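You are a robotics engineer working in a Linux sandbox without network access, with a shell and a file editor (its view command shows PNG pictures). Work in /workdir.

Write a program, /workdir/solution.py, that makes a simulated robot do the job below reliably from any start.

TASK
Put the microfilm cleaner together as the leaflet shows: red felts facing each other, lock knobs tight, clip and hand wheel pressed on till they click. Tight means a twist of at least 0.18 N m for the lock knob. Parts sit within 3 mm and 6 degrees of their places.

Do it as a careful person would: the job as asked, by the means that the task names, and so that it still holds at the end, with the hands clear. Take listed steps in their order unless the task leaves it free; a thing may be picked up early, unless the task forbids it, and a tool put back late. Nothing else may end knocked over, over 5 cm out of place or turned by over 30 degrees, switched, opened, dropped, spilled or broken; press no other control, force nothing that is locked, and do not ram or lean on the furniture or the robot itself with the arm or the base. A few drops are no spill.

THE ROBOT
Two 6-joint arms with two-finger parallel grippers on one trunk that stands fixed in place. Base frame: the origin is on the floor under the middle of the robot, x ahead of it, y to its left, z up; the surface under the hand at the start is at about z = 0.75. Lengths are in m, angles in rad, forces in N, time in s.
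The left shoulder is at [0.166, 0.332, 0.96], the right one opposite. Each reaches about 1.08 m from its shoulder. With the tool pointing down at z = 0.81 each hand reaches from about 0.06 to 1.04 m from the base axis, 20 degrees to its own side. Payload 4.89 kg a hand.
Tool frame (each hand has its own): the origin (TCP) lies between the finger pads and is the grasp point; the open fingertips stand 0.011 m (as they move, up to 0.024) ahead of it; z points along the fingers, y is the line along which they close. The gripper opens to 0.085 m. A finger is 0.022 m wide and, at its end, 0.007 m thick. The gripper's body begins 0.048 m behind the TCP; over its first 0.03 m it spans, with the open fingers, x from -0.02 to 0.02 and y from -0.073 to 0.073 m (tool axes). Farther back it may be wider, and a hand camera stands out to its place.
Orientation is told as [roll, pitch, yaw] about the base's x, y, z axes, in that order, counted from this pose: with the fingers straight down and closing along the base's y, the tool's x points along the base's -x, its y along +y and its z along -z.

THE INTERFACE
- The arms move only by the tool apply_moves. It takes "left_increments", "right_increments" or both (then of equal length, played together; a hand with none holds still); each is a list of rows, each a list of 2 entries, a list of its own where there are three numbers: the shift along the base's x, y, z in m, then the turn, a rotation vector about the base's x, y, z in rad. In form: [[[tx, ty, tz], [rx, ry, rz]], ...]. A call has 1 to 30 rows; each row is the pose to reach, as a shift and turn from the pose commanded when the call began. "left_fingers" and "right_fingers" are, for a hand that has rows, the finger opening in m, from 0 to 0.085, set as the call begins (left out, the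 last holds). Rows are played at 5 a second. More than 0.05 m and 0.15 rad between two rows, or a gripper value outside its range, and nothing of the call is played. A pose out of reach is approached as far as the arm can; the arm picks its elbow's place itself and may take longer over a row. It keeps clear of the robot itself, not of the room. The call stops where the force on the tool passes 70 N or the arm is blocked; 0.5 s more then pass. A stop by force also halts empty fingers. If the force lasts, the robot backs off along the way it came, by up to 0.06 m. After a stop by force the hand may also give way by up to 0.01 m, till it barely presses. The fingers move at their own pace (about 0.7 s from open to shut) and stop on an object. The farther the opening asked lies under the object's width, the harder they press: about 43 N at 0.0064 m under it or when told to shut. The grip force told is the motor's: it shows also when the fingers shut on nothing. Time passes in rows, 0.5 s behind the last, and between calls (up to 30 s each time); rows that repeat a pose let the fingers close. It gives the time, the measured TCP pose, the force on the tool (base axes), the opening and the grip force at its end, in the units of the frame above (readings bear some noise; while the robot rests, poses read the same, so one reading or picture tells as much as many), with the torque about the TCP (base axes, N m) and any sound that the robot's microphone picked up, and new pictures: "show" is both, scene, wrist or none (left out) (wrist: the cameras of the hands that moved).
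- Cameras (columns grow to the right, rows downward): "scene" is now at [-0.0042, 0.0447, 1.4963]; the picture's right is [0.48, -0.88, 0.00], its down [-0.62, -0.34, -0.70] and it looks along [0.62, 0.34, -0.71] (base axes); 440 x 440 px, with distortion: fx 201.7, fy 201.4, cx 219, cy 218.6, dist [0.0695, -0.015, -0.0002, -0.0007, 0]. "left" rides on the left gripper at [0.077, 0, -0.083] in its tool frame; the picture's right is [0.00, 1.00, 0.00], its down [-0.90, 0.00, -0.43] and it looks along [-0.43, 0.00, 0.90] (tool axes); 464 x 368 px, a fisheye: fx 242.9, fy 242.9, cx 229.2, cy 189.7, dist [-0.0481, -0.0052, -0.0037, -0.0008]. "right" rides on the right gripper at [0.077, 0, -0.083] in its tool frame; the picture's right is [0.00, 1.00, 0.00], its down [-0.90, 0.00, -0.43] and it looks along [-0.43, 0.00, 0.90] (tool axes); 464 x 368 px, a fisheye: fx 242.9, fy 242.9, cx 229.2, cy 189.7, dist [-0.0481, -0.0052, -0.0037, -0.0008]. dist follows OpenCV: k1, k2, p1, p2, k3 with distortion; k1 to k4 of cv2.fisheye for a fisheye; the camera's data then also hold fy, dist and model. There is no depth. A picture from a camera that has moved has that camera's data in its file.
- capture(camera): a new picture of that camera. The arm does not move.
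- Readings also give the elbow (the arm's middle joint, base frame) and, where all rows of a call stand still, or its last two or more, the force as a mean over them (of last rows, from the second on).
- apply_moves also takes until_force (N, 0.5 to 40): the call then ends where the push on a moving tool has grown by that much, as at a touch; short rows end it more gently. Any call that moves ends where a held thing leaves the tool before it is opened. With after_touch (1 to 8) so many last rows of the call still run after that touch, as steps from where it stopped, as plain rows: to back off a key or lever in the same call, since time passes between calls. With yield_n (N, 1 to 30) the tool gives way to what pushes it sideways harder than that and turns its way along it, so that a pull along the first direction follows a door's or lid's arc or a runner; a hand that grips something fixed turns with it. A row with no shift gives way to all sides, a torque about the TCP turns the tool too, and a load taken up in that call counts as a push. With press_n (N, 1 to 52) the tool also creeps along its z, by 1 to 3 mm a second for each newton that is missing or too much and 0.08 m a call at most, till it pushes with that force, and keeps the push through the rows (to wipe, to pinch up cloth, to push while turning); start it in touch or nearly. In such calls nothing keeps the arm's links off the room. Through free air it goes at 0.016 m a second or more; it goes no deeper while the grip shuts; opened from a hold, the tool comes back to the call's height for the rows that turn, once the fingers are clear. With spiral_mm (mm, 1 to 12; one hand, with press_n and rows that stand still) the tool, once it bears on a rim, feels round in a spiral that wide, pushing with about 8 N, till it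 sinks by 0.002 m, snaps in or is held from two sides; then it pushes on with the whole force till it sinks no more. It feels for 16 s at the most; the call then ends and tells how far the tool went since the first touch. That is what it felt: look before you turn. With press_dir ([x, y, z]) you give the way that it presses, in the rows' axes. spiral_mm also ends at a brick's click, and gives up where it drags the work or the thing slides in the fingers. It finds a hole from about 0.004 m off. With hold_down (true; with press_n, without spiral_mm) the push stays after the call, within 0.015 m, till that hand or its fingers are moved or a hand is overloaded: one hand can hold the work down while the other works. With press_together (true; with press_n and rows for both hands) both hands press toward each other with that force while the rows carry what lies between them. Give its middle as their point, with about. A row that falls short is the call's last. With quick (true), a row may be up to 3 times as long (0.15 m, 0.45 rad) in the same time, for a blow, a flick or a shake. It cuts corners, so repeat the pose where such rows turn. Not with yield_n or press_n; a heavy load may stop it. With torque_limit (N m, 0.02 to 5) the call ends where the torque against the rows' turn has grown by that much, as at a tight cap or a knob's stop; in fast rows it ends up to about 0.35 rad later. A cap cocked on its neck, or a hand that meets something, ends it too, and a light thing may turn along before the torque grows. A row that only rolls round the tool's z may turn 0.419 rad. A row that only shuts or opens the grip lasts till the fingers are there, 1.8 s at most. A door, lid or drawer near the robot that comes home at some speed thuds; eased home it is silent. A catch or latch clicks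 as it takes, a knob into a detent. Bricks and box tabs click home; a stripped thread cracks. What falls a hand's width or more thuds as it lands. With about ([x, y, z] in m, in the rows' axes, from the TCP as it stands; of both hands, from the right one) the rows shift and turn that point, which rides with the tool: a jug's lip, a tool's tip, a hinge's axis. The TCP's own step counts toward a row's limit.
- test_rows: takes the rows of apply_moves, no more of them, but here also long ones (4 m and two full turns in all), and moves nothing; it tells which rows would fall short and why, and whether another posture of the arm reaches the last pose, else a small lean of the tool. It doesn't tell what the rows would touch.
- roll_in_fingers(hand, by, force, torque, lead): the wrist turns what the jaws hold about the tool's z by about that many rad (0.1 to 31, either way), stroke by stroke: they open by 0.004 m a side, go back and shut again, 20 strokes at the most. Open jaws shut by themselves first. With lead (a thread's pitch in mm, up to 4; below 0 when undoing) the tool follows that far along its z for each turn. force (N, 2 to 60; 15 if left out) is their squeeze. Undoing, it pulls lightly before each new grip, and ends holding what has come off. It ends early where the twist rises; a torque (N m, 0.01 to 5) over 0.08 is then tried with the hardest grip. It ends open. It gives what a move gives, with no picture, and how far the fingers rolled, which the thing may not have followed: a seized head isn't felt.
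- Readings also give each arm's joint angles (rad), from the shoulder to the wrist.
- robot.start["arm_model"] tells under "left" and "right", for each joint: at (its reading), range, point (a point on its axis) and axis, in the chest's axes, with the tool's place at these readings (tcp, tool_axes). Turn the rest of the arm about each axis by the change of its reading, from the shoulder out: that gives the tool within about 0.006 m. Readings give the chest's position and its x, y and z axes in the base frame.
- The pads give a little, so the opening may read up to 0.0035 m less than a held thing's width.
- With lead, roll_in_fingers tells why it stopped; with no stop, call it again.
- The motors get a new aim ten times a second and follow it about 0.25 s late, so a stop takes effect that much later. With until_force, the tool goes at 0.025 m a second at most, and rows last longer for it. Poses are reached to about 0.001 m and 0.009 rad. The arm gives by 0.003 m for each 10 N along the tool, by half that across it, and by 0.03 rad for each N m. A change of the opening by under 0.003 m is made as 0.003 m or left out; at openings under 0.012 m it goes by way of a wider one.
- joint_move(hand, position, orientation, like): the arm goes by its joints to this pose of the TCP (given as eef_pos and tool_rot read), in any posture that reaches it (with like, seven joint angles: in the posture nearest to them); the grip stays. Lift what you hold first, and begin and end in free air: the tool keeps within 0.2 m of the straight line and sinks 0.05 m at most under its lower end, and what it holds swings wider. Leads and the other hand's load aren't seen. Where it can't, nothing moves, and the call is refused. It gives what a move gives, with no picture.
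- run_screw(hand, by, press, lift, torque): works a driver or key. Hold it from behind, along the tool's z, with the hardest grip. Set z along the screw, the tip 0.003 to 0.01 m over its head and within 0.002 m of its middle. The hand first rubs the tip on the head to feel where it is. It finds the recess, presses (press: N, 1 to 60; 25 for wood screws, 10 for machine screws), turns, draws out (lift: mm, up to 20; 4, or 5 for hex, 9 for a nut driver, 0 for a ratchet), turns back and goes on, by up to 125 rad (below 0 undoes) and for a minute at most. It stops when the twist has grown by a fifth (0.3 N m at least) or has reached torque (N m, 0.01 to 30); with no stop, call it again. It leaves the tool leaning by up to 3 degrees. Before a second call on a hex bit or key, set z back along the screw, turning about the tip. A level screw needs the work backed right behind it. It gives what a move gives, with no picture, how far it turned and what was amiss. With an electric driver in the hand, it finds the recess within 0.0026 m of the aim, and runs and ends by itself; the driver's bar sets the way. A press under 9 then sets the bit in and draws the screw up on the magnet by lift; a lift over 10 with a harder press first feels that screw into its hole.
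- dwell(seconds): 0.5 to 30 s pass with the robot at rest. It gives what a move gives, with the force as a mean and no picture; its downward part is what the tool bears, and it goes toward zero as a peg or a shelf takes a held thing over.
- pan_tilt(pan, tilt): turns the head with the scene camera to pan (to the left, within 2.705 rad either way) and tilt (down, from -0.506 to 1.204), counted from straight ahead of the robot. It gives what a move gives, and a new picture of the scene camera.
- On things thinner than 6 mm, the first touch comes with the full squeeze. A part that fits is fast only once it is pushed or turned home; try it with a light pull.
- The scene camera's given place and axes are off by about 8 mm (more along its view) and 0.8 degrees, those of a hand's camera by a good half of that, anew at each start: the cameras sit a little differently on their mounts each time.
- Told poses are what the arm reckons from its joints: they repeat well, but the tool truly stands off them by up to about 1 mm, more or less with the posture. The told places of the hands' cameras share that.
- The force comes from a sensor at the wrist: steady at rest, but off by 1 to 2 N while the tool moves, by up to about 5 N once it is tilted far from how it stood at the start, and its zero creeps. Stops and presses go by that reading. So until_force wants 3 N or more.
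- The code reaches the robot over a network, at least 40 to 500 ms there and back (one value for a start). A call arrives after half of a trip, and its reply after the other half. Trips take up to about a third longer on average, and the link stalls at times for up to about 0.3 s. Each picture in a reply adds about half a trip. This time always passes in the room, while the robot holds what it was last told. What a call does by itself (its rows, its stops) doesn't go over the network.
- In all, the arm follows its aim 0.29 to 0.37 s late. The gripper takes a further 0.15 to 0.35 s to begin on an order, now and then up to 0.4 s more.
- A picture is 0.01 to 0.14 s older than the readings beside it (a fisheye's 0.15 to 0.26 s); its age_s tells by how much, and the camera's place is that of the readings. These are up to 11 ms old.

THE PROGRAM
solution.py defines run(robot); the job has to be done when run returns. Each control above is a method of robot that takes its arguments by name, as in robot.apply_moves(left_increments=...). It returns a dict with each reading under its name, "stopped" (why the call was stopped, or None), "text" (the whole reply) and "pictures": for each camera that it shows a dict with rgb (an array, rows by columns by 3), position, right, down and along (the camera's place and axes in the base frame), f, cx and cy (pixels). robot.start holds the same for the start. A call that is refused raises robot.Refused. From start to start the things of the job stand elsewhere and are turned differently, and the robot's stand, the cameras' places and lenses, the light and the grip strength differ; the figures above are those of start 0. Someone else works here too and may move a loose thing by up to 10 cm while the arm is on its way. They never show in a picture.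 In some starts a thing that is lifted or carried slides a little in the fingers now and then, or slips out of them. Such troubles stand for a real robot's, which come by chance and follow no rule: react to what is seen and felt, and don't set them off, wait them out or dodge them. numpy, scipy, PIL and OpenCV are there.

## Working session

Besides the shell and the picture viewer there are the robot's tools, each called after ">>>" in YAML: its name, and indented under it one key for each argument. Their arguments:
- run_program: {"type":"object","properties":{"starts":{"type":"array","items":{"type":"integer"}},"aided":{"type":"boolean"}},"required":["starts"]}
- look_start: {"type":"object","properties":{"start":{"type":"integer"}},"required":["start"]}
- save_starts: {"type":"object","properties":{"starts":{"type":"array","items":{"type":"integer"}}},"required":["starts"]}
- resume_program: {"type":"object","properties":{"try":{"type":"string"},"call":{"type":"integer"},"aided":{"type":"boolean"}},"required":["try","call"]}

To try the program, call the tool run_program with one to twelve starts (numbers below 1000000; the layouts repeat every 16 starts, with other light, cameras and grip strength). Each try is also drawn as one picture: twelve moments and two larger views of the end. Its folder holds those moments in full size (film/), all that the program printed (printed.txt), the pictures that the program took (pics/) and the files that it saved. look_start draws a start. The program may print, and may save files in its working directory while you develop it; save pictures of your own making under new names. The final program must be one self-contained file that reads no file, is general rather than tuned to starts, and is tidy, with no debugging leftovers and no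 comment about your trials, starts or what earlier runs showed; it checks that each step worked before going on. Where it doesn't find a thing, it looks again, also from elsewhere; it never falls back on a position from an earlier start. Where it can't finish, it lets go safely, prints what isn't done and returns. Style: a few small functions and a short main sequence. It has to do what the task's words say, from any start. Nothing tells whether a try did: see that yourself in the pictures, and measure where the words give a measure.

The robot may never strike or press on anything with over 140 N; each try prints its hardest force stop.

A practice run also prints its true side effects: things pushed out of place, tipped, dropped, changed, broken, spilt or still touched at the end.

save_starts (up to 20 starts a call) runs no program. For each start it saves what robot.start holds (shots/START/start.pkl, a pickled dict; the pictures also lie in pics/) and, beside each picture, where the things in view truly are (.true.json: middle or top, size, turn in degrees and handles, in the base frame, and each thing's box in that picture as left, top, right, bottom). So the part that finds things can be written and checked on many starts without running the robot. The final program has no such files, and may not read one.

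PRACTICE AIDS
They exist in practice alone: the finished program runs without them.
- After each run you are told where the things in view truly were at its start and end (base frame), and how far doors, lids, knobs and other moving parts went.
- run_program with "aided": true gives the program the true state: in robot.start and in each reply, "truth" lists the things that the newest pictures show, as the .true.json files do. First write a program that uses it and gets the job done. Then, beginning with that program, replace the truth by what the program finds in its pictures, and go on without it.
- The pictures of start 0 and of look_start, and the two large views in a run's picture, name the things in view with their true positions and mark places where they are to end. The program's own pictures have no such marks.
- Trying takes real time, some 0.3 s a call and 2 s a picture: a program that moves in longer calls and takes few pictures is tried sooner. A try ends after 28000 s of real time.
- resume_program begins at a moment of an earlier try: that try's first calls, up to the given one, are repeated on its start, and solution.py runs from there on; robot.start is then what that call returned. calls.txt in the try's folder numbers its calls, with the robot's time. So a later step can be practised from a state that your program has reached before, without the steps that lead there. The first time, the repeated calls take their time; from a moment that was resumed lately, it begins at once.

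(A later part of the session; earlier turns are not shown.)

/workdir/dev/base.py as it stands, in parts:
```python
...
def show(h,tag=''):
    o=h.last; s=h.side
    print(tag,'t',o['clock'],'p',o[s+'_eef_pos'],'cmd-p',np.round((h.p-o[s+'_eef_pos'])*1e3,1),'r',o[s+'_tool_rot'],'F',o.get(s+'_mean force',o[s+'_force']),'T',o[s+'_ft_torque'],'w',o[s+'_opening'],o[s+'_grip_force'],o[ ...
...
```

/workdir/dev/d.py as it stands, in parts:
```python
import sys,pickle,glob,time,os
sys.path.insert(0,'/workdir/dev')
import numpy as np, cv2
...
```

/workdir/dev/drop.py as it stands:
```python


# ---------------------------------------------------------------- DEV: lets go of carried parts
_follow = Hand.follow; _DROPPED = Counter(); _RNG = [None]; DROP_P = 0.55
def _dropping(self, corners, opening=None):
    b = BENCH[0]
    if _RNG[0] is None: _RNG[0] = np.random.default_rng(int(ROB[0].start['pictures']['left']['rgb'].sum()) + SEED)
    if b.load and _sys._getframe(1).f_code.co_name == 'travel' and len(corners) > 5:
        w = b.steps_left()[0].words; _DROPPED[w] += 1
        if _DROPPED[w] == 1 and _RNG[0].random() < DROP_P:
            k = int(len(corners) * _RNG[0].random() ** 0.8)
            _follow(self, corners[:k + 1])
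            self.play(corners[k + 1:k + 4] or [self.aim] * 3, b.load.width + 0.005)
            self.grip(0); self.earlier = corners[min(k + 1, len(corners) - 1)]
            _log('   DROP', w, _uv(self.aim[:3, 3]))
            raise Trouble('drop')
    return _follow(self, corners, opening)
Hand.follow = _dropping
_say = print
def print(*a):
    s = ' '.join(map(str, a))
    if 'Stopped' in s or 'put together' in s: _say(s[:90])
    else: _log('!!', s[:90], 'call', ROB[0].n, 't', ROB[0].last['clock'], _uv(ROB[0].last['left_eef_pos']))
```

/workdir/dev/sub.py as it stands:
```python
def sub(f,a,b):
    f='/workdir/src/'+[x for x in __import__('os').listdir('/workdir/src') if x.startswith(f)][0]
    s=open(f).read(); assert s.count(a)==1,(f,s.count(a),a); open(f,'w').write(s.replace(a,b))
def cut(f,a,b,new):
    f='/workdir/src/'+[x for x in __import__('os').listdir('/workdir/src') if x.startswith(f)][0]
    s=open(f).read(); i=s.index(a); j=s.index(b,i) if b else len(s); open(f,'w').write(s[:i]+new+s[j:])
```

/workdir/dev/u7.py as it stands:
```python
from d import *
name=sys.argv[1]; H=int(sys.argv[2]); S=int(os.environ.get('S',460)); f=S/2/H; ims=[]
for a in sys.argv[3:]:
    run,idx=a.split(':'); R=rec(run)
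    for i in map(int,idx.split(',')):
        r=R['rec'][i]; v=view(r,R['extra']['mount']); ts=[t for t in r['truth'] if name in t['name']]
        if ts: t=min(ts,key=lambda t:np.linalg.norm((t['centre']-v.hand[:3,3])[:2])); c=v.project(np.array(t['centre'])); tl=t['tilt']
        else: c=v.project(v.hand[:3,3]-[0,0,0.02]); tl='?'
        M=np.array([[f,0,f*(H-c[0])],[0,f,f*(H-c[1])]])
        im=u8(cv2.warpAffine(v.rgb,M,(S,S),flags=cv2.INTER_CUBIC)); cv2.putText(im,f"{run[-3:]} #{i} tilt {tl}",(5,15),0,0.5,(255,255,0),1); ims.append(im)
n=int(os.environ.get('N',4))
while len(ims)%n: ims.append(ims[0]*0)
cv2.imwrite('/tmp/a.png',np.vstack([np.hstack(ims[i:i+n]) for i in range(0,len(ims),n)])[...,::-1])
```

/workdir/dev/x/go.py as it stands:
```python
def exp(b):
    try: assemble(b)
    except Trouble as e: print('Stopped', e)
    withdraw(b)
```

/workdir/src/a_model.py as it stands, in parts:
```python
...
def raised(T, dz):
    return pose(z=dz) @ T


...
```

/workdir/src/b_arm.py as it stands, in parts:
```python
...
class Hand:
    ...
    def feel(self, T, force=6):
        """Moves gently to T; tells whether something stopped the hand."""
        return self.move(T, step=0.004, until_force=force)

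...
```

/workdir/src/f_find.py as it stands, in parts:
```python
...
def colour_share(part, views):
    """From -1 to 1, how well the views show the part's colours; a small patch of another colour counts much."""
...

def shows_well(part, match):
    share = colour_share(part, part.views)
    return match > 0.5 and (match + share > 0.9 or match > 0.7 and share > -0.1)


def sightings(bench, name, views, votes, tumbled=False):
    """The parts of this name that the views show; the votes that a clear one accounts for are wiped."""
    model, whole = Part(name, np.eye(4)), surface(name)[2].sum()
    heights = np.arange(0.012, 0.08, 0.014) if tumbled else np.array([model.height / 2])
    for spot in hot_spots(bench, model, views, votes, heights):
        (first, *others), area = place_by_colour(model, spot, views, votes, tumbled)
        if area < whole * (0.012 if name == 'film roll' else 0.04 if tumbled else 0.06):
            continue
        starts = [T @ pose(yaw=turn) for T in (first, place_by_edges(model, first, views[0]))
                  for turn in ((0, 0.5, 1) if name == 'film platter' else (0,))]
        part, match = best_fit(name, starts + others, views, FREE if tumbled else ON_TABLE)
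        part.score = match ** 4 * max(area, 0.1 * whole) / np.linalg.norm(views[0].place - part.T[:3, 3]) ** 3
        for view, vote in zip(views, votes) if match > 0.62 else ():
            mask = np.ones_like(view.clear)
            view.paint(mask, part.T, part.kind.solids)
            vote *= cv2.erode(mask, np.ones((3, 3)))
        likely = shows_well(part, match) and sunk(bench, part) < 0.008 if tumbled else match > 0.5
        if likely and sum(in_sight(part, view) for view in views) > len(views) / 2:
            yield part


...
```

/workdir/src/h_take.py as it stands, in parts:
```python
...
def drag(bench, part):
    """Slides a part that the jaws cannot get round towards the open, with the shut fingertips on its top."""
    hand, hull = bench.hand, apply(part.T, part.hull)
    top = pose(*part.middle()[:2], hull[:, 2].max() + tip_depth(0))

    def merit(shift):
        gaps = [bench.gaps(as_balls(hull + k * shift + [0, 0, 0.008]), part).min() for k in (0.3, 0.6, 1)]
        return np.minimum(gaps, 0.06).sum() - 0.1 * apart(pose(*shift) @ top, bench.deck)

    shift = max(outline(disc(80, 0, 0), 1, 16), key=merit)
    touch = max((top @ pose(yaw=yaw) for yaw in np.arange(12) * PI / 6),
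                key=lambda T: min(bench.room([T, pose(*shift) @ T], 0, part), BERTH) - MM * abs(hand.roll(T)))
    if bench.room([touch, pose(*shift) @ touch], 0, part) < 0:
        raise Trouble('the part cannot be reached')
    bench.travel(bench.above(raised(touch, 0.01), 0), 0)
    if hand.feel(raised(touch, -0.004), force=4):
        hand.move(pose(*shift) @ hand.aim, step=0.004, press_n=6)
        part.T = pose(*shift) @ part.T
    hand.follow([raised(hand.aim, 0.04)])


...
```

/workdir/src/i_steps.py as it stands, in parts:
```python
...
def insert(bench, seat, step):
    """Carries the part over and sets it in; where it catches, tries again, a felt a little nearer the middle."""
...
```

>>> resume_program:
  try: "028_start172"
  call: 306
  aided: true

```text
start 172: the program ran to its end; ended at 1029 s after 214 calls; force stops 0; side effects: none; picture: runs/034_start172/film.png
truly, at the start (base frame, m): film platter middle [0.688, 0.688, 0.769], turned -3.0 degrees; film platter middle [0.495, 0.129, 0.769], turned 108.0 degrees; film roll middle [0.757, 0.016, 0.767], turned 131.0 degrees; empty core middle [0.533, 0.743, 0.767], turned 12.0 degrees; guide roller middle [0.888, 0.706, 0.77], turned -28.0 degrees; dust roller middle [0.449, 0.577, 0.769], turned -150.0 degrees; felt pad block middle [0.637, -0.017, 0.77], turned -66.0 degrees; felt pad block middle [0.632, 0.095, 0.77], turned 12.0 degrees; lock knob middle [0.57, 0.857, 0.759], turned -20.0 degrees; lock knob middle [0.704, -0.077, 0.759], turned -158.0 degrees; pad clip middle [0.765, 0.887, 0.756], turned 130.0 degrees; hand wheel middle [0.789, 0.107, 0.77], turned 94.0 degrees; cleaner deck middle [0.61, 0.4, 0.79], turned -90.0 degrees
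truly, at the end (base frame, m): film platter middle [0.643, 0.485, 0.802], turned 0.0 degrees; film platter middle [0.643, 0.315, 0.802], turned 90.0 degrees; film roll middle [0.643, 0.485, 0.803], turned 139.0 degrees; empty core middle [0.643, 0.314, 0.803], turned -49.0 degrees; guide roller middle [0.555, 0.33, 0.803], turned 55.0 degrees; dust roller middle [0.555, 0.51, 0.802], turned -148.0 degrees; felt pad block middle [0.546, 0.404, 0.8], turned -90.0 degrees; felt pad block middle [0.566, 0.404, 0.8], turned 90.0 degrees; lock knob middle [0.643, 0.485, 0.831], turned 36.0 degrees; lock knob middle [0.643, 0.315, 0.831], turned 51.0 degrees; pad clip middle [0.556, 0.405, 0.827], turned 90.0 degrees; hand wheel middle [0.556, 0.274, 0.803], turned -88.0 degrees; cleaner deck middle [0.61, 0.4, 0.79], turned -90.0 degrees; leaflet middle [0.829, 0.4, 0.883], turned -90.0 degrees
truly, parts that move: lamp three post turns from -25 (shut) to 25 (open) degrees: 0 at the start, 0 to 0 on the way, 0 at the end; lamp three shade turns from -50 (shut) to 50 (open) degrees: 0 at the start, 0 to 0 on the way, 0 at the end
```

```bash
cd /workdir; cut -c1-200 runs/034_start172/log.txt | head -50
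```

```text
    in place far felt 3 None #2
far felt t 601.6 call 6 #2 spot [-34. -54. -10.] -> [-43.  18.  19.] views 3 | true [-0.6  0.3 -0.4] tilt 90/89 dyaw -1.9 loose 5
    ferry felt pad block None
    ferry felt pad block None
    in place far felt 3 None #5
far felt t 630.3 call 16 #5 spot [-6. 33. 19.] -> [-19.  29.  15.] views 3 | true [-0.3  0.1  1.1] tilt 108/105 dyaw 0.2 loose 6
    ferry felt pad block ((0.02), (0.02), ([-70., 270., -10.]))
    measure 0.79  | true [0.3 0.6 0.2] tilt 108/106 dyaw -0.1
    measure 0.78  | true [0.2 0.6 0.3] tilt 108/107 dyaw -0.3
    in place far felt 3 None #10
far felt t 674.1 call 33 #10 spot [-54. 259. -15.] -> [-52. 258. -19.] views 3 | true [-0.2 -0.4 -1.3] tilt 90/91 dyaw -2.9 loose 6
    ferry felt pad block ((0.55), (1.05), ([-70., 300., -30.]))
    measure 0.72  | true [-0.2 -0.  -0.2] tilt 90/89 dyaw -0.3
    measure 0.74  | true [-0.5 -0.1 -0.4] tilt 90/89 dyaw -0.1
    in place far felt 3 None #15
far felt t 723.5 call 52 #15 spot [-70. 300. -10.] -> [-70. 300. -10.] views 3 | true [-0.6  0.1  0.2] tilt 0/0 dyaw -0.5 loose 6
    measure 0.93  | true [-0.2  0.5  0. ] tilt 0/0 dyaw -0.5
    measure 0.92  | true [-0.2  0.5  0. ] tilt 0/0 dyaw -0.5
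    load [0.81, 0.79, 0.57, 0.57] #18   | true [-0.6 -0.2  0.3] tilt 1/0 dyaw -0.0
    lower True [-0.1 -0.2 -0.1] call 65
    in place far felt 1 (True_, (0.9), 0.94, ' | true [-0.8 -0.3 -0.1] tilt 0/0 dyaw -0.2') #19
    in place far felt 1 (True_, (0.9), 0.94, ' | true [-0.8 -0.3 -0.1] tilt 0/0 dyaw -0.2') #19
    in place near felt 3 None #22
near felt t 762.9 call 75 #22 spot [ -1. -16.  10.] -> [ -2. -16.  10.] views 3 | true [-0.1  0.1 -0.1] tilt 90/90 dyaw -0.3 loose 5
    ferry felt pad block ((0.79), (0.79), ([-130., -270.,  -30.]))
    measure 0.75  | true [ 0.   0.  -0.1] tilt 90/90 dyaw 0.0
    measure 0.72  | true [ 0.  -0.1 -0.2] tilt 90/89 dyaw 0.4
    in place near felt 3 None #27
near felt t 808.0 call 93 #27 spot [-130. -270.  -10.] -> [-130. -270.  -10.] views 3 | true [-0.7  0.3  0.2] tilt 0/0 dyaw -0.5 loose 5
    measure 0.92  | true [-0.2  0.8 -0.1] tilt 0/0 dyaw -0.3
    measure 0.9  | true [-0.2  0.7 -0.1] tilt 0/0 dyaw -0.1
    load [0.83, 0.83, 0.36, 0.31] #30   | true [ 0.7 -0.2 -0.3] tilt 0/0 dyaw -0.1
    lower True [ 0.3 -0.1 -0.1] call 106
    in place near felt 1 (True_, (0.58), 0.88, ' | true [ 0.6 -0.2 -0.1] tilt 0/0 dyaw 0.0') #31
    in place far felt 1 (True_, (0.69), 0.51, ' | true [-2.   0.8 -0.2] tilt 0/0 dyaw 0.2') #31
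    in place near felt 1 (True_, (0.58), 0.88, ' | true [ 0.6 -0.2 -0.1] tilt 0/0 dyaw 0.0') #31
pad clip t 839.0 call 112 #32 spot [157. 488. -24.] -> [157. 487. -24.] views 1 | true [-0.3  0.3 -0.1] tilt 0/0 dyaw 0.0 loose 4
    measure 0.87  | true [ 0.5 -0.  -0.2] tilt 0/0 dyaw 0.2
    measure 0.9  | true [ 0.3  0.  -0.3] tilt 0/0 dyaw 0.2
    load [1.0, 0.99, 0.54, 0.54] #35   | true [ 0.7  0.3 -0.6] tilt 0/0 dyaw -0.3
    lower True [ 0.3 -0.2 -0.2] call 123
   [heard] 876.2 snap
   [force] 876.2 [-8.4, -0.3, 35.0] press_home do_step
    in place pad clip 1 (True_, (1.0), 0.56, ' | true [ 0.4 -0.3 -0.1] tilt 0/0 dyaw -0.4') #36
dust roller t 882.5 call 137 #37 spot [-160.  177.  -11.] -> [-160.  177.  -11.] views 1 | true [ 0.6  0.7 -0.4] tilt 0/0 loose 3
    measure 0.96  | true [ 0.3  0.6 -0.4] tilt 0/0
    measure 0.95  | true [ 0.2  0.6 -0.3] tilt 0/0
    load [0.95, 0.94, 0.91, 0.15] #40   | true [-0.2  0.3 -0.2] tilt 0/0
    lower True [ 0.1 -0.1 -0.1] call 148
    in place dust roller 1 (True, (1.0), 0.9, ' | true [ 0.2  1.  -0.4] tilt 0/0') #41
```

```bash
cd /workdir; grep -n -A22 -m1 "^guide roller" runs/028_start170/log.txt | cut -c1-190; N=3 S=400 python3 dev/u7.py guide 70 028_start170:90,91,92
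```

```text
93:guide roller t 690.1 call 359 #87 spot [ 51. 401.  -9.] -> [ 51. 401.  -9.] views 1 | true [ 1.2 -0.4 -0.4] tilt 0/0 loose 2
94-    measure 0.65  | true [ 1.2 -0.4 -0.8] tilt 0/0
95-    measure 0.68  | true [ 1.4 -0.3 -0.7] tilt 0/0
96-   DROP guide roller [-54. -70.  90.]
97-!! guide roller: drop call 369 t 712.2 [-55. -70.  90.]
98-    in place guide roller 3 None #92
99-guide roller t 730.5 call 378 #92 spot [-54. -70. -10.] -> None loose 1
100-    in place guide roller 3 None #102
101-guide roller t 777.8 call 398 #102 spot [ 92. -56. -10.] -> [-29. -57.  11.] views 3 | true [-0.5  2.   0.7] tilt 90/97 loose 2
102-    ferry guide roller None
103-    in place guide roller 3 None #105
104-guide roller t 814.6 call 407 #105 spot [-29. -57.  11.] -> None loose 1
105-    in place guide roller 3 None #115
106-guide roller t 860.6 call 427 #115 spot [  92. -104.  -10.] -> [-27. -56.  13.] views 3 | true [-0.5 -0.1 -1.4] tilt 90/91 loose 2
107-    ferry guide roller None
108-    in place guide roller 3 None #118
109-guide roller t 889.0 call 436 #118 spot [-27. -56.  13.] -> None loose 1
110-    in place guide roller 3 None #128
111-guide roller t 939.4 call 456 #128 spot [ 92. -44. -10.] -> [-27. -56.  13.] views 3 | true [-0.5 -0.2 -1.6] tilt 90/92 loose 2
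112-    ferry guide roller None
113-calibrated [ 2.3 -0.   8.2 -1.6  5.1 -0.4] 0.22
114-    in place guide roller 3 None #139
115-guide roller t 993.5 call 483 #139 spot [-27. -56.  13.] -> [-27. -56.  12.] views 3 | true [-0.8 -0.1 -1.1] tilt 90/91 loose 2
```

View /tmp/a.png

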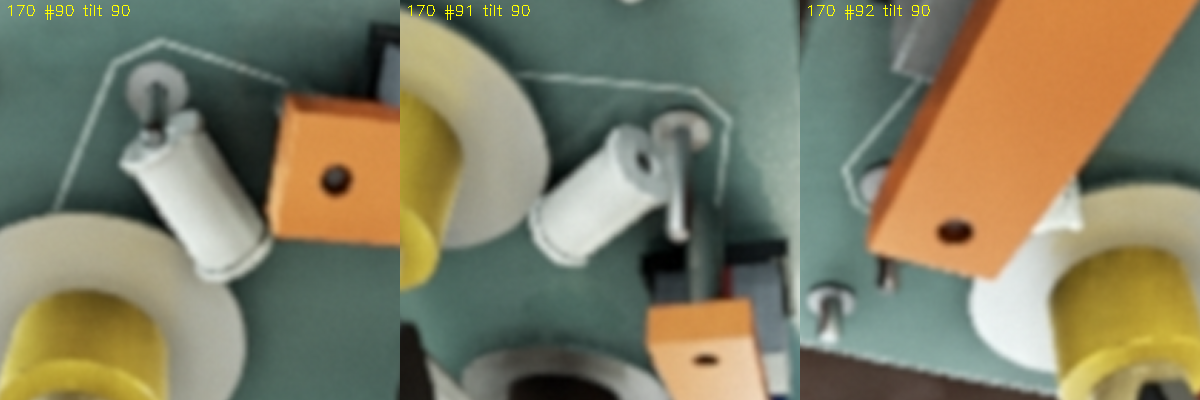

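```bash
cd /workdir; cat > /tmp/e4.py <<'EOF'
import sys; sys.path.insert(0,'/workdir/dev')
from sub import *
sub('h_',"if hand.feel(raised(touch, -0.004), force=4):","if hand.feel(raised(touch, -0.008), force=4):")
cut('f_',"def shows_well(","def sightings(",'''def shows_well(part, match):
    """The more of a part's edges match, the less of its colours need show."""
    least = np.interp(match, (0.44, 0.5, 0.68, 0.72), (0.55, 0.4, 0.22, -0.1))
    return match > 0.44 and colour_share(part, part.views) > least


''')
EOF
python3 /tmp/e4.py; python3 dev/mk.py 028_start170 378 dev/x/go.py
```

```text
(no output)
```

>>> resume_program:
  try: "028_start170"
  call: 378
  aided: true

```text
start 170: the program ran to its end; ended at 946 s after 95 calls; force stops 0; side effects: none; picture: runs/035_start170/film.png
truly, at the start (base frame, m): film platter middle [0.699, 0.678, 0.769], turned -90.0 degrees; film platter middle [0.665, 0.075, 0.769], turned -102.0 degrees; film roll middle [0.544, -0.069, 0.767], turned 133.0 degrees; empty core middle [0.544, 0.795, 0.767], turned 69.0 degrees; guide roller middle [0.661, 0.801, 0.77], turned 178.0 degrees; dust roller middle [0.428, 0.656, 0.769], turned 175.0 degrees; felt pad block middle [0.621, -0.016, 0.77], turned 104.0 degrees; felt pad block middle [0.76, 0.105, 0.77], turned -148.0 degrees; lock knob middle [0.792, 0.745, 0.759], turned 52.0 degrees; lock knob middle [0.83, 0.064, 0.759], turned -73.0 degrees; pad clip middle [0.575, 0.921, 0.756], turned 13.0 degrees; hand wheel middle [0.42, 0.261, 0.77], turned 45.0 degrees; cleaner deck middle [0.61, 0.4, 0.79], turned -90.0 degrees; leaflet middle [0.829, 0.4, 0.883], turned -90.0 degrees
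truly, at the end (base frame, m): film platter middle [0.643, 0.485, 0.802], turned -89.0 degrees; film platter middle [0.643, 0.315, 0.802], turned -90.0 degrees; film roll middle [0.643, 0.484, 0.803], turned -79.0 degrees; empty core middle [0.643, 0.315, 0.803], turned 13.0 degrees; guide roller middle [0.556, 0.33, 0.803], turned 67.0 degrees; dust roller middle [0.555, 0.51, 0.802], turned 143.0 degrees; felt pad block middle [0.545, 0.405, 0.8], turned -90.0 degrees; felt pad block middle [0.566, 0.405, 0.8], turned 90.0 degrees; lock knob middle [0.643, 0.485, 0.831], turned 145.0 degrees; lock knob middle [0.643, 0.315, 0.831], turned 149.0 degrees; pad clip middle [0.556, 0.405, 0.827], turned 90.0 degrees; hand wheel middle [0.556, 0.274, 0.803], turned -91.0 degrees; cleaner deck middle [0.61, 0.4, 0.79], turned -90.0 degrees; leaflet middle [0.829, 0.4, 0.883], turned -90.0 degrees
truly, parts that move: lamp three post turns from -25 (shut) to 25 (open) degrees: 0 at the start, 0 to 0 on the way, 0 at the end; lamp three shade turns from -50 (shut) to 50 (open) degrees: 0 at the start, 0 to 0 on the way, 0 at the end
```

```bash
cd /workdir; cut -c1-200 runs/035_start170/log.txt | head -50
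```

```text
    in place guide roller 3 None #2
guide roller t 745.5 call 6 #2 spot [-54. -70. -10.] -> None loose 1
    in place guide roller 3 None #12
guide roller t 790.5 call 26 #12 spot [  92. -110.  -10.] -> [-27. -55.  13.] views 3 | true [-0.3 -0.2 -1.5] tilt 90/91 loose 2
    ferry guide roller None
    ferry guide roller None
    in place guide roller 3 None #15
guide roller t 821.7 call 36 #15 spot [-12. -18.  13.] -> [-14. -31.  13.] views 3 | true [-0.9  0.3 -1.3] tilt 90/91 loose 2
    ferry guide roller ((0.55), (1.05), ([-160., -330.,  -30.]))
    measure 0.53  | true [-0.6 -0.1 -0.1] tilt 90/91
    measure 0.53  | true [-0.6 -0.2 -0.2] tilt 90/91
    in place guide roller 3 None #20
guide roller t 874.1 call 54 #20 spot [-160. -330.  -10.] -> [-161. -329.  -10.] views 3 | true [ 0.4  0.7 -0.4] tilt 0/0 loose 2
    measure 0.67  | true [ 0.8 -0.1 -0.3] tilt 0/0
    measure 0.66  | true [ 0.8 -0.2 -0.4] tilt 0/0
    load [0.78, 0.77, 0.28, 0.26] #23   | true [ 0.2 -0.4 -0.5] tilt 0/0
    lower True [ 0.2 -0.   0. ] call 65
    in place guide roller 1 (True, (0.99), 0.62, ' | true [ 0.5 -0.8 -0.5] tilt 0/0') #24
hand wheel t 903.6 call 71 #25 spot [-190. -138.  -10.] -> [-190. -138.  -10.] views 1 | true [ 0.5 -0.4  0.1] tilt 0/0 dyaw -1.0 loose 1
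    measure 0.68  | true [ 0.5 -0.4 -0.1] tilt 0/0 dyaw -0.4
    measure 0.69  | true [ 0.6 -0.4 -0.1] tilt 0/0 dyaw 0.6
    load [0.79, 0.77, 0.62, 0.21] #28 SLID [0. 0. 0.] rot [ 0.  -0.  -1.5]  | true [ 0.9  0.2 -0.1] tilt 0/0 dyaw -0.1
    lower True [ 0.3  0.4 -0.1] call 82
   [heard] 937.9 snap
    in place hand wheel 1 (True_, (0.7), 0.73, ' | true [0.1 0.7 0. ] tilt 0/0 dyaw -0.8') #29
END clock 945.9 cpu 39.1
```

```bash
cd /workdir; timeout 500 python3 dev/fake.py lay 0 16 | cut -c1-150; (cat src/*.py dev/rec.py dev/drop.py; echo "SEED = 4") > solution.py
```

```text
0 F:plat0.3 F:knob0.3 F:whee0.1 | hi 106 t 382 cpu 10
1  | hi 106 t 315 cpu 6
2 F:roll0.3 | hi 98 t 332 cpu 7
3 F:knob0.5 F:bloc0.5 | hi 98 t 352 cpu 9
4 F:knob0.3 F:roll0.3 | hi 106 t 356 cpu 10
5 F:bloc0.2 | hi 106 t 347 cpu 9
6 F:knob0.1 | hi 106 t 337 cpu 8
7 F:core0.2 F:knob0.3 | hi 98 t 367 cpu 9
8 F:core0.2 F:bloc0.0 F:roll0.6 F:whee0.3 | hi 98 t 402 cpu 13
9 F:bloc0.0 | hi 106 t 328 cpu 11
10  | hi 106 t 312 cpu 7
11  | hi 106 t 317 cpu 7
12 F:roll0.2 | hi 106 t 337 cpu 8
13 F:whee0.1 | hi 98 t 331 cpu 6
14 F:roll0.1 F:bloc0.2 | hi 106 t 349 cpu 11
15  | hi 98 t 314 cpu 6
```

>>> run_program:
  starts: [176,177,178,179,180,181,182,183,184,185,186,187]
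  aided: true

```text
start 176: the program ran to its end; ended at 1328 s after 700 calls; force stops 0; side effects: none; picture: runs/036_start176/film.png
truly, at the start (base frame, m): film platter middle [0.908, 0.858, 0.769], turned 105.0 degrees; film platter middle [0.75, 0.143, 0.769], turned -54.0 degrees; film roll middle [0.491, 0.044, 0.767], turned 169.0 degrees; empty core middle [0.66, 0.8, 0.767], turned -84.0 degrees; guide roller middle [0.633, 0.858, 0.77], turned -70.0 degrees; dust roller middle [0.574, 0.742, 0.769], turned -138.0 degrees; felt pad block middle [0.661, 0.04, 0.77], turned 31.0 degrees; felt pad block middle [0.573, 0.225, 0.77], turned 165.0 degrees; lock knob middle [0.919, 0.723, 0.759], turned -88.0 degrees; lock knob middle [0.432, 0.191, 0.759], turned -23.0 degrees; pad clip middle [0.749, 0.744, 0.756], turned -78.0 degrees; hand wheel middle [0.926, 0.13, 0.77], turned -61.0 degrees; cleaner deck middle [0.66, 0.45, 0.79], turned -90.0 degrees
truly, at the end (base frame, m): film platter middle [0.693, 0.535, 0.802], turned 90.0 degrees; film platter middle [0.693, 0.365, 0.802], turned 1.0 degrees; film roll middle [0.692, 0.536, 0.803], turned -128.0 degrees; empty core middle [0.693, 0.366, 0.803], turned -159.0 degrees; guide roller middle [0.606, 0.38, 0.803], turned -106.0 degrees; dust roller middle [0.606, 0.56, 0.802], turned -142.0 degrees; felt pad block middle [0.595, 0.455, 0.8], turned 91.0 degrees; felt pad block middle [0.615, 0.455, 0.8], turned 91.0 degrees; lock knob middle [0.693, 0.365, 0.831], turned 73.0 degrees; lock knob middle [0.693, 0.535, 0.831], turned -10.0 degrees; pad clip middle [0.606, 0.455, 0.827], turned 90.0 degrees; hand wheel middle [0.606, 0.324, 0.803], turned -91.0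 degrees; cleaner deck middle [0.66, 0.45, 0.79], turned -90.0 degrees; leaflet middle [0.879, 0.45, 0.883], turned -90.0 degrees
truly, parts that move: lamp three post turns from -25 (shut) to 25 (open) degrees: 0 at the start, 0 to 0 on the way, 0 at the end; lamp three shade turns from -50 (shut) to 50 (open) degrees: 0 at the start, 0 to 0 on the way, 0 at the end

start 177: the program ran to its end; ended at 702 s after 397 calls; force stops 0; side effects: none; picture: runs/036_start177/film.png
truly, at the start (base frame, m): film platter middle [0.413, 0.614, 0.769], turned 2.0 degrees; film platter middle [0.612, -0.071, 0.769], turned -86.0 degrees; film roll middle [0.766, -0.063, 0.767], turned -51.0 degrees; empty core middle [0.644, 0.568, 0.767], turned 101.0 degrees; guide roller middle [0.853, 0.641, 0.77], turned -143.0 degrees; dust roller middle [0.763, 0.755, 0.769], turned 7.0 degrees; felt pad block middle [0.435, 0.097, 0.77], turned -23.0 degrees; felt pad block middle [0.718, 0.028, 0.77], turned -7.0 degrees; lock knob middle [0.63, 0.693, 0.759], turned -117.0 degrees; lock knob middle [0.578, -0.181, 0.759], turned -143.0 degrees; pad clip middle [0.751, 0.606, 0.756], turned 41.0 degrees; hand wheel middle [0.637, 0.084, 0.77], turned -160.0 degrees; cleaner deck middle [0.61, 0.3, 0.79], turned -90.0 degrees
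truly, at the end (base frame, m): film platter middle [0.643, 0.385, 0.802], turned 1.0 degrees; film platter middle [0.643, 0.215, 0.802], turned -90.0 degrees; film roll middle [0.643, 0.385, 0.803], turned -21.0 degrees; empty core middle [0.644, 0.215, 0.803], turned 63.0 degrees; guide roller middle [0.556, 0.23, 0.803], turned 104.0 degrees; dust roller middle [0.556, 0.41, 0.802], turned -18.0 degrees; felt pad block middle [0.567, 0.305, 0.8], turned 91.0 degrees; felt pad block middle [0.546, 0.305, 0.8], turned -90.0 degrees; lock knob middle [0.643, 0.385, 0.831], turned -52.0 degrees; lock knob middle [0.643, 0.215, 0.831], turned -12.0 degrees; pad clip middle [0.556, 0.305, 0.827], turned 90.0 degrees; hand wheel middle [0.556, 0.174, 0.803], turned -91.0 degrees; cleaner deck middle [0.61, 0.3, 0.79], turned -90.0 degrees; leaflet middle [0.816, 0.294, 0.883], turned -89.0 degrees
truly, parts that move: lamp three post turns from -25 (shut) to 25 (open) degrees: 0 at the start, 0 to 0 on the way, 0 at the end; lamp three shade turns from -50 (shut) to 50 (open) degrees: 0 at the start, 0 to 0 on the way, 0 at the end

start 178: the program ran to its end; ended at 1611 s after 679 calls; force stops 0; side effects: none; picture: runs/036_start178/film.png
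truly, at the start (base frame, m): film platter middle [0.635, 0.695, 0.769], turned -97.0 degrees; film platter middle [0.788, -0.007, 0.769], turned 1.0 degrees; film roll middle [0.666, -0.015, 0.767], turned 18.0 degrees; empty core middle [0.478, 0.822, 0.767], turned -37.0 degrees; guide roller middle [0.661, 0.828, 0.77], turned -112.0 degrees; dust roller middle [0.893, 0.731, 0.769], turned 58.0 degrees; felt pad block middle [0.509, -0.004, 0.77], turned -22.0 degrees; felt pad block middle [0.656, 0.168, 0.77], turned 173.0 degrees; lock knob middle [0.465, 0.603, 0.759], turned 72.0 degrees; lock knob middle [0.588, 0.179, 0.759], turned 143.0 degrees; pad clip middle [0.52, 0.715, 0.756], turned -46.0 degrees; hand wheel middle [0.659, 0.076, 0.77], turned -157.0 degrees; cleaner deck middle [0.61, 0.4, 0.79], turned -90.0 degrees
truly, at the end (base frame, m): film platter middle [0.643, 0.485, 0.802], turned -90.0 degrees; film platter middle [0.642, 0.316, 0.802], turned 0.0 degrees; film roll middle [0.643, 0.485, 0.803], turned 84.0 degrees; empty core middle [0.642, 0.316, 0.803], turned -102.0 degrees; guide roller middle [0.555, 0.331, 0.803], turned -87.0 degrees; dust roller middle [0.556, 0.511, 0.802], turned 76.0 degrees; felt pad block middle [0.545, 0.406, 0.8], turned -90.0 degrees; felt pad block middle [0.566, 0.406, 0.8], turned -90.0 degrees; lock knob middle [0.643, 0.486, 0.831], turned 121.0 degrees; lock knob middle [0.642, 0.316, 0.831], turned 162.0 degrees; pad clip middle [0.555, 0.406, 0.827], turned 90.0 degrees; hand wheel middle [0.555, 0.275, 0.803], turned -89.0 degrees; cleaner deck middle [0.609, 0.401, 0.79], turned -90.0 degrees; leaflet middle [0.829, 0.4, 0.883], turned -90.0 degrees
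truly, parts that move: lamp three post turns from -25 (shut) to 25 (open) degrees: 0 at the start, 0 to 0 on the way, 0 at the end; lamp three shade turns from -50 (shut) to 50 (open) degrees: 0 at the start, 0 to 0 on the way, 0 at the end

start 179: the program ran to its end; ended at 1259 s after 558 calls; force stops 0; side effects: none; picture: runs/036_start179/film.png
truly, at the start (base frame, m): film platter middle [0.677, 0.724, 0.769], turned -120.0 degrees; film platter middle [0.683, 0.098, 0.769], turned -63.0 degrees; film roll middle [0.447, 0.3, 0.767], turned 128.0 degrees; empty core middle [0.433, 0.54, 0.767], turned -177.0 degrees; guide roller middle [0.47, 0.786, 0.77], turned -153.0 degrees; dust roller middle [0.663, 0.86, 0.769], turned -171.0 degrees; felt pad block middle [0.886, 0.131, 0.77], turned 104.0 degrees; felt pad block middle [0.685, -0.048, 0.77], turned -4.0 degrees; lock knob middle [0.875, 0.665, 0.759], turned -164.0 degrees; lock knob middle [0.825, -0.011, 0.759], turned -142.0 degrees; pad clip middle [0.76, 0.906, 0.756], turned -139.0 degrees; hand wheel middle [0.571, 0.021, 0.77], turned -10.0 degrees; cleaner deck middle [0.61, 0.4, 0.79], turned -90.0 degrees
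truly, at the end (base frame, m): film platter middle [0.643, 0.485, 0.802], turned -90.0 degrees; film platter middle [0.643, 0.315, 0.802], turned 0.0 degrees; film roll middle [0.643, 0.484, 0.803], turned 175.0 degrees; empty core middle [0.643, 0.315, 0.803], turned -179.0 degrees; guide roller middle [0.556, 0.33, 0.803], turned -62.0 degrees; dust roller middle [0.556, 0.509, 0.802], turned 153.0 degrees; felt pad block middle [0.567, 0.405, 0.8], turned -90.0 degrees; felt pad block middle [0.547, 0.405, 0.8], turned -89.0 degrees; lock knob middle [0.643, 0.315, 0.831], turned -10.0 degrees; lock knob middle [0.643, 0.485, 0.831], turned 136.0 degrees; pad clip middle [0.556, 0.405, 0.827], turned -90.0 degrees; hand wheel middle [0.556, 0.274, 0.803], turned -88.0 degrees; cleaner deck middle [0.61, 0.4, 0.79], turned -90.0 degrees; leaflet middle [0.814, 0.406, 0.883], turned -94.0 degrees
truly, parts that move: lamp three post turns from -25 (shut) to 25 (open) degrees: 0 at the start, 0 to 0 on the way, 0 at the end; lamp three shade turns from -50 (shut) to 50 (open) degrees: 0 at the start, 0 to 0 on the way, 0 at the end

start 180: the program ran to its end; ended at 1194 s after 542 calls; force stops 0; side effects: none; picture: runs/036_start180/film.png
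truly, at the start (base frame, m): film platter middle [0.592, 0.628, 0.769], turned -176.0 degrees; film platter middle [0.442, 0.117, 0.769], turned -91.0 degrees; film roll middle [0.699, 0.119, 0.767], turned -149.0 degrees; empty core middle [0.697, 0.777, 0.767], turned -62.0 degrees; guide roller middle [0.867, 0.615, 0.77], turned -87.0 degrees; dust roller middle [0.714, 0.625, 0.769], turned -110.0 degrees; felt pad block middle [0.648, -0.038, 0.77], turned 105.0 degrees; felt pad block middle [0.603, -0.102, 0.77], turned 162.0 degrees; lock knob middle [0.848, 0.696, 0.759], turned 75.0 degrees; lock knob middle [0.807, -0.157, 0.759], turned -144.0 degrees; pad clip middle [0.515, 0.755, 0.756], turned -105.0 degrees; hand wheel middle [0.842, -0.023, 0.77], turned 159.0 degrees; cleaner deck middle [0.66, 0.35, 0.79], turned -90.0 degrees
truly, at the end (base frame, m): film platter middle [0.693, 0.435, 0.802], turned 180.0 degrees; film platter middle [0.693, 0.265, 0.802], turned -90.0 degrees; film roll middle [0.693, 0.434, 0.803], turned -141.0 degrees; empty core middle [0.693, 0.265, 0.803], turned -107.0 degrees; guide roller middle [0.606, 0.28, 0.803], turned -58.0 degrees; dust roller middle [0.606, 0.46, 0.802], turned -127.0 degrees; felt pad block middle [0.616, 0.355, 0.8], turned 91.0 degrees; felt pad block middle [0.595, 0.355, 0.8], turned -90.0 degrees; lock knob middle [0.693, 0.435, 0.831], turned 177.0 degrees; lock knob middle [0.693, 0.265, 0.831], turned -10.0 degrees; pad clip middle [0.606, 0.355, 0.827], turned -90.0 degrees; hand wheel middle [0.606, 0.224, 0.803], turned -92.0 degrees; cleaner deck middle [0.66, 0.35, 0.79], turned -90.0 degrees; leaflet middle [0.87, 0.356, 0.883], turned -88.0 degrees
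truly, parts that move: lamp three post turns from -25 (shut) to 25 (open) degrees: 0 at the start, 0 to 0 on the way, 0 at the end; lamp three shade turns from -50 (shut) to 50 (open) degrees: 0 at the start, 0 to 0 on the way, 0 at the end

start 181: the program ran to its end; ended at 1261 s after 653 calls; force stops 0; side effects: none; picture: runs/036_start181/film.png
truly, at the start (base frame, m): film platter middle [0.706, 0.149, 0.769], turned -62.0 degrees; film roll middle [0.604, -0.009, 0.767], turned -56.0 degrees; empty core middle [0.918, 0.694, 0.767], turned -29.0 degrees; dust roller middle [0.615, 0.64, 0.769], turned 58.0 degrees; felt pad block middle [0.756, 0.024, 0.77], turned -17.0 degrees; felt pad block middle [0.869, 0.035, 0.77], turned 85.0 degrees; lock knob middle [0.777, 0.877, 0.759], turned -149.0 degrees; lock knob middle [0.467, 0.21, 0.759], turned -160.0 degrees; pad clip middle [0.68, 0.789, 0.756], turned -21.0 degrees; hand wheel middle [0.831, -0.033, 0.77], turned 111.0 degrees; cleaner deck middle [0.66, 0.4, 0.79], turned -90.0 degrees
truly, at the end (base frame, m): film platter middle [0.693, 0.485, 0.802], turned -90.0 degrees; film platter middle [0.693, 0.315, 0.802], turned 180.0 degrees; film roll middle [0.693, 0.486, 0.803], turned -7.0 degrees; empty core middle [0.693, 0.316, 0.803], turned -55.0 degrees; guide roller middle [0.606, 0.33, 0.803], turned 128.0 degrees; dust roller middle [0.605, 0.51, 0.802], turned 42.0 degrees; felt pad block middle [0.596, 0.405, 0.8], turned -90.0 degrees; lock knob middle [0.693, 0.315, 0.831], turned -69.0 degrees; lock knob middle [0.693, 0.485, 0.831], turned 153.0 degrees; pad clip middle [0.606, 0.405, 0.827], turned 90.0 degrees; hand wheel middle [0.606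, 0.274, 0.803], turned -93.0 degrees; cleaner deck middle [0.66, 0.4, 0.79], turned -90.0 degrees; leaflet middle [0.879, 0.4, 0.883], turned -90.0 degrees
truly, parts that move: lamp three post turns from -25 (shut) to 25 (open) degrees: 0 at the start, 0 to 0 on the way, 0 at the end; lamp three shade turns from -50 (shut) to 50 (open) degrees: 0 at the start, 0 to 0 on the way, 0 at the end

start 182: the program ran to its end; ended at 1314 s after 644 calls; force stops 0; side effects: none; picture: runs/036_start182/film.png
truly, at the start (base frame, m): film platter middle [0.486, 0.727, 0.769], turned 115.0 degrees; film platter middle [0.692, -0.017, 0.769], turned -95.0 degrees; film roll middle [0.473, 0.071, 0.767], turned 150.0 degrees; empty core middle [0.864, 0.593, 0.767], turned -129.0 degrees; guide roller middle [0.691, 0.536, 0.77], turned 158.0 degrees; dust roller middle [0.703, 0.784, 0.769], turned 67.0 degrees; felt pad block middle [0.807, -0.035, 0.77], turned -6.0 degrees; felt pad block middle [0.442, -0.103, 0.77], turned -178.0 degrees; lock knob middle [0.63, 0.549, 0.759], turned 37.0 degrees; lock knob middle [0.78, -0.157, 0.759], turned -106.0 degrees; pad clip middle [0.699, 0.633, 0.756], turned -136.0 degrees; hand wheel middle [0.535, -0.019, 0.77], turned 114.0 degrees; cleaner deck middle [0.61, 0.3, 0.79], turned -90.0 degrees; leaflet middle [0.829, 0.3, 0.883], turned -90.0 degrees
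truly, at the end (base frame, m): film platter middle [0.642, 0.385, 0.802], turned 90.0 degrees; film platter middle [0.643, 0.215, 0.802], turned -89.0 degrees; film roll middle [0.642, 0.385, 0.803], turned 169.0 degrees; empty core middle [0.643, 0.216, 0.803], turned -159.0 degrees; guide roller middle [0.556, 0.23, 0.803], turned 66.0 degrees; dust roller middle [0.556, 0.41, 0.802], turned 30.0 degrees; felt pad block middle [0.566, 0.305, 0.8], turned 88.0 degrees; felt pad block middle [0.545, 0.305, 0.8], turned -90.0 degrees; lock knob middle [0.643, 0.385, 0.831], turned 129.0 degrees; lock knob middle [0.643, 0.215, 0.831], turned 176.0 degrees; pad clip middle [0.556, 0.305, 0.827], turned -90.0 degrees; hand wheel middle [0.556, 0.174, 0.803], turned -89.0 degrees; cleaner deck middle [0.61, 0.3, 0.79], turned -90.0 degrees; leaflet middle [0.829, 0.3, 0.883], turned -90.0 degrees
truly, parts that move: lamp three post turns from -25 (shut) to 25 (open) degrees: 0 at the start, 0 to 0 on the way, 0 at the end; lamp three shade turns from -50 (shut) to 50 (open) degrees: 0 at the start, 0 to 0 on the way, 0 at the end

start 183: the program ran to its end; ended at 1466 s after 711 calls; force stops 0; side effects: none; picture: runs/036_start183/film.png
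truly, at the start (base frame, m): film platter middle [0.855, 0.694, 0.769], turned -21.0 degrees; film platter middle [0.62, 0.011, 0.769], turned 60.0 degrees; film roll middle [0.421, -0.074, 0.767], turned 25.0 degrees; empty core middle [0.865, 0.555, 0.767], turned 2.0 degrees; guide roller middle [0.72, 0.722, 0.77], turned 38.0 degrees; dust roller middle [0.673, 0.63, 0.769], turned -43.0 degrees; felt pad block middle [0.682, -0.194, 0.77], turned 112.0 degrees; felt pad block middle [0.512, -0.06, 0.77], turned -63.0 degrees; lock knob middle [0.458, 0.551, 0.759], turned 134.0 degrees; lock knob middle [0.847, -0.087, 0.759], turned 161.0 degrees; pad clip middle [0.377, 0.497, 0.756], turned 78.0 degrees; hand wheel middle [0.769, -0.043, 0.77], turned -129.0 degrees; cleaner deck middle [0.61, 0.3, 0.79], turned -90.0 degrees; leaflet middle [0.819, 0.282, 0.883], turned -90.0 degrees
truly, at the end (base frame, m): film platter middle [0.643, 0.215, 0.802], turned -90.0 degrees; film platter middle [0.643, 0.385, 0.802], turned 91.0 degrees; film roll middle [0.643, 0.385, 0.803], turned 54.0 degrees; empty core middle [0.642, 0.215, 0.803], turned 99.0 degrees; guide roller middle [0.556, 0.23, 0.803], turned -36.0 degrees; dust roller middle [0.556, 0.41, 0.802], turned -70.0 degrees; felt pad block middle [0.545, 0.305, 0.8], turned -90.0 degrees; felt pad block middle [0.567, 0.305, 0.8], turned -90.0 degrees; lock knob middle [0.643, 0.385, 0.831], turned -152.0 degrees; lock knob middle [0.643, 0.215, 0.831], turned -149.0 degrees; pad clip middle [0.556, 0.305, 0.827], turned 90.0 degrees; hand wheel middle [0.556, 0.174, 0.803], turned -91.0 degrees; cleaner deck middle [0.61, 0.3, 0.79], turned -90.0 degrees; leaflet middle [0.819, 0.282, 0.883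], turned -90.0 degrees
truly, parts that move: lamp three post turns from -25 (shut) to 25 (open) degrees: 0 at the start, 0 to 0 on the way, 0 at the end; lamp three shade turns from -50 (shut) to 50 (open) degrees: 0 at the start, 0 to 0 on the way, 0 at the end

start 184: the program ran to its end; ended at 1303 s after 683 calls; force stops 0; side effects: none; picture: runs/036_start184/film.png
truly, at the start (base frame, m): film platter middle [0.691, 0.583, 0.769], turned -85.0 degrees; film platter middle [0.748, 0.034, 0.769], turned -80.0 degrees; film roll middle [0.509, 0.032, 0.767], turned -1.0 degrees; empty core middle [0.899, 0.793, 0.767], turned -111.0 degrees; guide roller middle [0.922, 0.607, 0.77], turned -100.0 degrees; dust roller middle [0.555, 0.761, 0.769], turned 6.0 degrees; felt pad block middle [0.509, 0.229, 0.77], turned -79.0 degrees; felt pad block middle [0.658, 0.091, 0.77], turned 127.0 degrees; lock knob middle [0.686, 0.791, 0.759], turned 94.0 degrees; lock knob middle [0.857, 0.074, 0.759], turned 152.0 degrees; pad clip middle [0.766, 0.73, 0.756], turned -175.0 degrees; hand wheel middle [0.852, -0.099, 0.77], turned 127.0 degrees
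truly, at the end (base frame, m): film platter middle [0.693, 0.435, 0.802], turned -90.0 degrees; film platter middle [0.693, 0.265, 0.802], turned -91.0 degrees; film roll middle [0.694, 0.436, 0.803], turned 1.0 degrees; empty core middle [0.694, 0.265, 0.803], turned -171.0 degrees; guide roller middle [0.606, 0.28, 0.803], turned -78.0 degrees; dust roller middle [0.607, 0.46, 0.802], turned -55.0 degrees; felt pad block middle [0.616, 0.355, 0.8], turned 90.0 degrees; felt pad block middle [0.595, 0.355, 0.8], turned -90.0 degrees; lock knob middle [0.693, 0.435, 0.831], turned 142.0 degrees; lock knob middle [0.693, 0.265, 0.831], turned -157.0 degrees; pad clip middle [0.606, 0.355, 0.827], turned -90.0 degrees; hand wheel middle [0.606, 0.224, 0.803], turned -89.0 degrees; cleaner deck middle [0.66, 0.35, 0.79], turned -90.0 degrees; leaflet middle [0.879, 0.35, 0.883], turned -90.0 degrees
truly, parts that move: lamp three post turns from -25 (shut) to 25 (open) degrees: 0 at the start, 0 to 0 on the way, 0 at the end; lamp three shade turns from -50 (shut) to 50 (open) degrees: 0 at the start, 0 to 0 on the way, 0 at the end

start 185: the program ran to its end; ended at 1796 s after 761 calls; force stops 0; side effects: none; picture: runs/036_start185/film.png
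truly, at the start (base frame, m): film platter middle [0.502, 0.652, 0.769], turned -119.0 degrees; film platter middle [0.784, -0.058, 0.769], turned -155.0 degrees; film roll middle [0.487, 0.151, 0.767], turned -82.0 degrees; empty core middle [0.45, 0.85, 0.767], turned 83.0 degrees; guide roller middle [0.695, 0.65, 0.77], turned -52.0 degrees; dust roller middle [0.647, 0.794, 0.769], turned 161.0 degrees; felt pad block middle [0.625, 0.073, 0.77], turned 152.0 degrees; felt pad block middle [0.73, 0.055, 0.77], turned 82.0 degrees; lock knob middle [0.526, 0.778, 0.759], turned -15.0 degrees; lock knob middle [0.677, 0.17, 0.759], turned 95.0 degrees; pad clip middle [0.749, 0.857, 0.756], turned -87.0 degrees; hand wheel middle [0.492, 0.069, 0.77], turned -98.0 degrees; cleaner deck middle [0.61, 0.4, 0.79], turned -90.0 degrees
truly, at the end (base frame, m): film platter middle [0.643, 0.485, 0.802], turned 180.0 degrees; film platter middle [0.643, 0.315, 0.802], turned -90.0 degrees; film roll middle [0.643, 0.485, 0.803], turned -43.0 degrees; empty core middle [0.642, 0.315, 0.803], turned 25.0 degrees; guide roller middle [0.556, 0.33, 0.803], turned 92.0 degrees; dust roller middle [0.555, 0.51, 0.802], turned 139.0 degrees; felt pad block middle [0.565, 0.405, 0.8], turned 90.0 degrees; felt pad block middle [0.544, 0.405, 0.8], turned -90.0 degrees; lock knob middle [0.643, 0.485, 0.831], turned 155.0 degrees; lock knob middle [0.643, 0.315, 0.831], turned -155.0 degrees; pad clip middle [0.556, 0.405, 0.827], turned 90.0 degrees; hand wheel middle [0.556, 0.274, 0.803], turned -91.0 degrees; cleaner deck middle [0.61, 0.4, 0.79], turned -90.0 degrees; leaflet middle [0.822, 0.38, 0.883], turned -92.0 degrees
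truly, parts that move: lamp three post turns from -25 (shut) to 25 (open) degrees: 0 at the start, 0 to 0 on the way, 0 at the end

start 186: the program ran to its end; ended at 1540 s after 622 calls; force stops 0; side effects: none; picture: runs/036_start186/film.png
truly, at the start (base frame, m): film platter middle [0.699, 0.678, 0.769], turned -90.0 degrees; film platter middle [0.665, 0.075, 0.769], turned -102.0 degrees; film roll middle [0.544, -0.069, 0.767], turned 133.0 degrees; empty core middle [0.544, 0.795, 0.767], turned 69.0 degrees; guide roller middle [0.661, 0.801, 0.77], turned 178.0 degrees; dust roller middle [0.428, 0.656, 0.769], turned 175.0 degrees; felt pad block middle [0.621, -0.016, 0.77], turned 104.0 degrees; felt pad block middle [0.76, 0.105, 0.77], turned -148.0 degrees; lock knob middle [0.792, 0.745, 0.759], turned 52.0 degrees; lock knob middle [0.83, 0.064, 0.759], turned -73.0 degrees; pad clip middle [0.575, 0.921, 0.756], turned 13.0 degrees; hand wheel middle [0.42, 0.261, 0.77], turned 45.0 degrees; cleaner deck middle [0.61, 0.4, 0.79], turned -90.0 degrees
truly, at the end (base frame, m): film platter middle [0.643, 0.485, 0.802], turned -90.0 degrees; film platter middle [0.643, 0.315, 0.802], turned -90.0 degrees; film roll middle [0.642, 0.485, 0.803], turned -164.0 degrees; empty core middle [0.643, 0.316, 0.803], turned -153.0 degrees; guide roller middle [0.556, 0.33, 0.803], turned -90.0 degrees; dust roller middle [0.555, 0.51, 0.802], turned 162.0 degrees; felt pad block middle [0.545, 0.405, 0.8], turned -90.0 degrees; felt pad block middle [0.566, 0.405, 0.8], turned 90.0 degrees; lock knob middle [0.643, 0.485, 0.831], turned -121.0 degrees; lock knob middle [0.643, 0.315, 0.831], turned 53.0 degrees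; pad clip middle [0.556, 0.405, 0.827], turned 90.0 degrees; hand wheel middle [0.556, 0.274, 0.803], turned -92.0 degrees; cleaner deck middle [0.61, 0.4, 0.79], turned -90.0 degrees; leaflet middle [0.829, 0.4, 0.883], turned -90.0 degrees
truly, parts that move: lamp three post turns from -25 (shut) to 25 (open) degrees: 0 at the start, 0 to 0 on the way, 0 at the end; lamp three shade turns from -50 (shut) to 50 (open) degrees: 0 at the start, 0 to 0 on the way, 0 at the end

start 187: the program ran to its end; ended at 1074 s after 491 calls; force stops 0; side effects: none; picture: runs/036_start187/film.png
truly, at the start (base frame, m): film platter middle [0.695, 0.672, 0.769], turned -110.0 degrees; film platter middle [0.629, 0.084, 0.769], turned -74.0 degrees; film roll middle [0.486, 0.044, 0.767], turned -14.0 degrees; empty core middle [0.462, 0.68, 0.767], turned -106.0 degrees; guide roller middle [0.564, 0.629, 0.77], turned 10.0 degrees; dust roller middle [0.602, 0.875, 0.769], turned -102.0 degrees; felt pad block middle [0.497, 0.198, 0.77], turned -130.0 degrees; felt pad block middle [0.826, 0.048, 0.77], turned -43.0 degrees; lock knob middle [0.871, 0.718, 0.759], turned -157.0 degrees; lock knob middle [0.747, -0.017, 0.759], turned -65.0 degrees; pad clip middle [0.678, 0.846, 0.756], turned 94.0 degrees; hand wheel middle [0.753, 0.059, 0.77], turned 109.0 degrees
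truly, at the end (base frame, m): film platter middle [0.643, 0.485, 0.802], turned -90.0 degrees; film platter middle [0.643, 0.315, 0.802], turned -91.0 degrees; film roll middle [0.643, 0.486, 0.803], turned 7.0 degrees; empty core middle [0.643, 0.315, 0.803], turned -157.0 degrees; guide roller middle [0.556, 0.33, 0.803], turned 171.0 degrees; dust roller middle [0.555, 0.509, 0.802], turned -120.0 degrees; felt pad block middle [0.567, 0.405, 0.8], turned 90.0 degrees; felt pad block middle [0.545, 0.405, 0.8], turned -90.0 degrees; lock knob middle [0.643, 0.485, 0.831], turned -142.0 degrees; lock knob middle [0.643, 0.315, 0.831], turned 74.0 degrees; pad clip middle [0.556, 0.405, 0.827], turned 90.0 degrees; hand wheel middle [0.556, 0.274, 0.803], turned -91.0 degrees; cleaner deck middle [0.61, 0.4, 0.79], turned -90.0 degrees; leaflet middle [0.829, 0.4, 0.883], turned -90.0 degrees
truly, parts that move: lamp three post turns from -25 (shut) to 25 (open) degrees: 0 at the start, 0 to 0 on the way, 0 at the end; lamp three shade turns from -50 (shut) to 50 (open) degrees: 0 at the start, 0 to 0 on the way, 0 at the end
```

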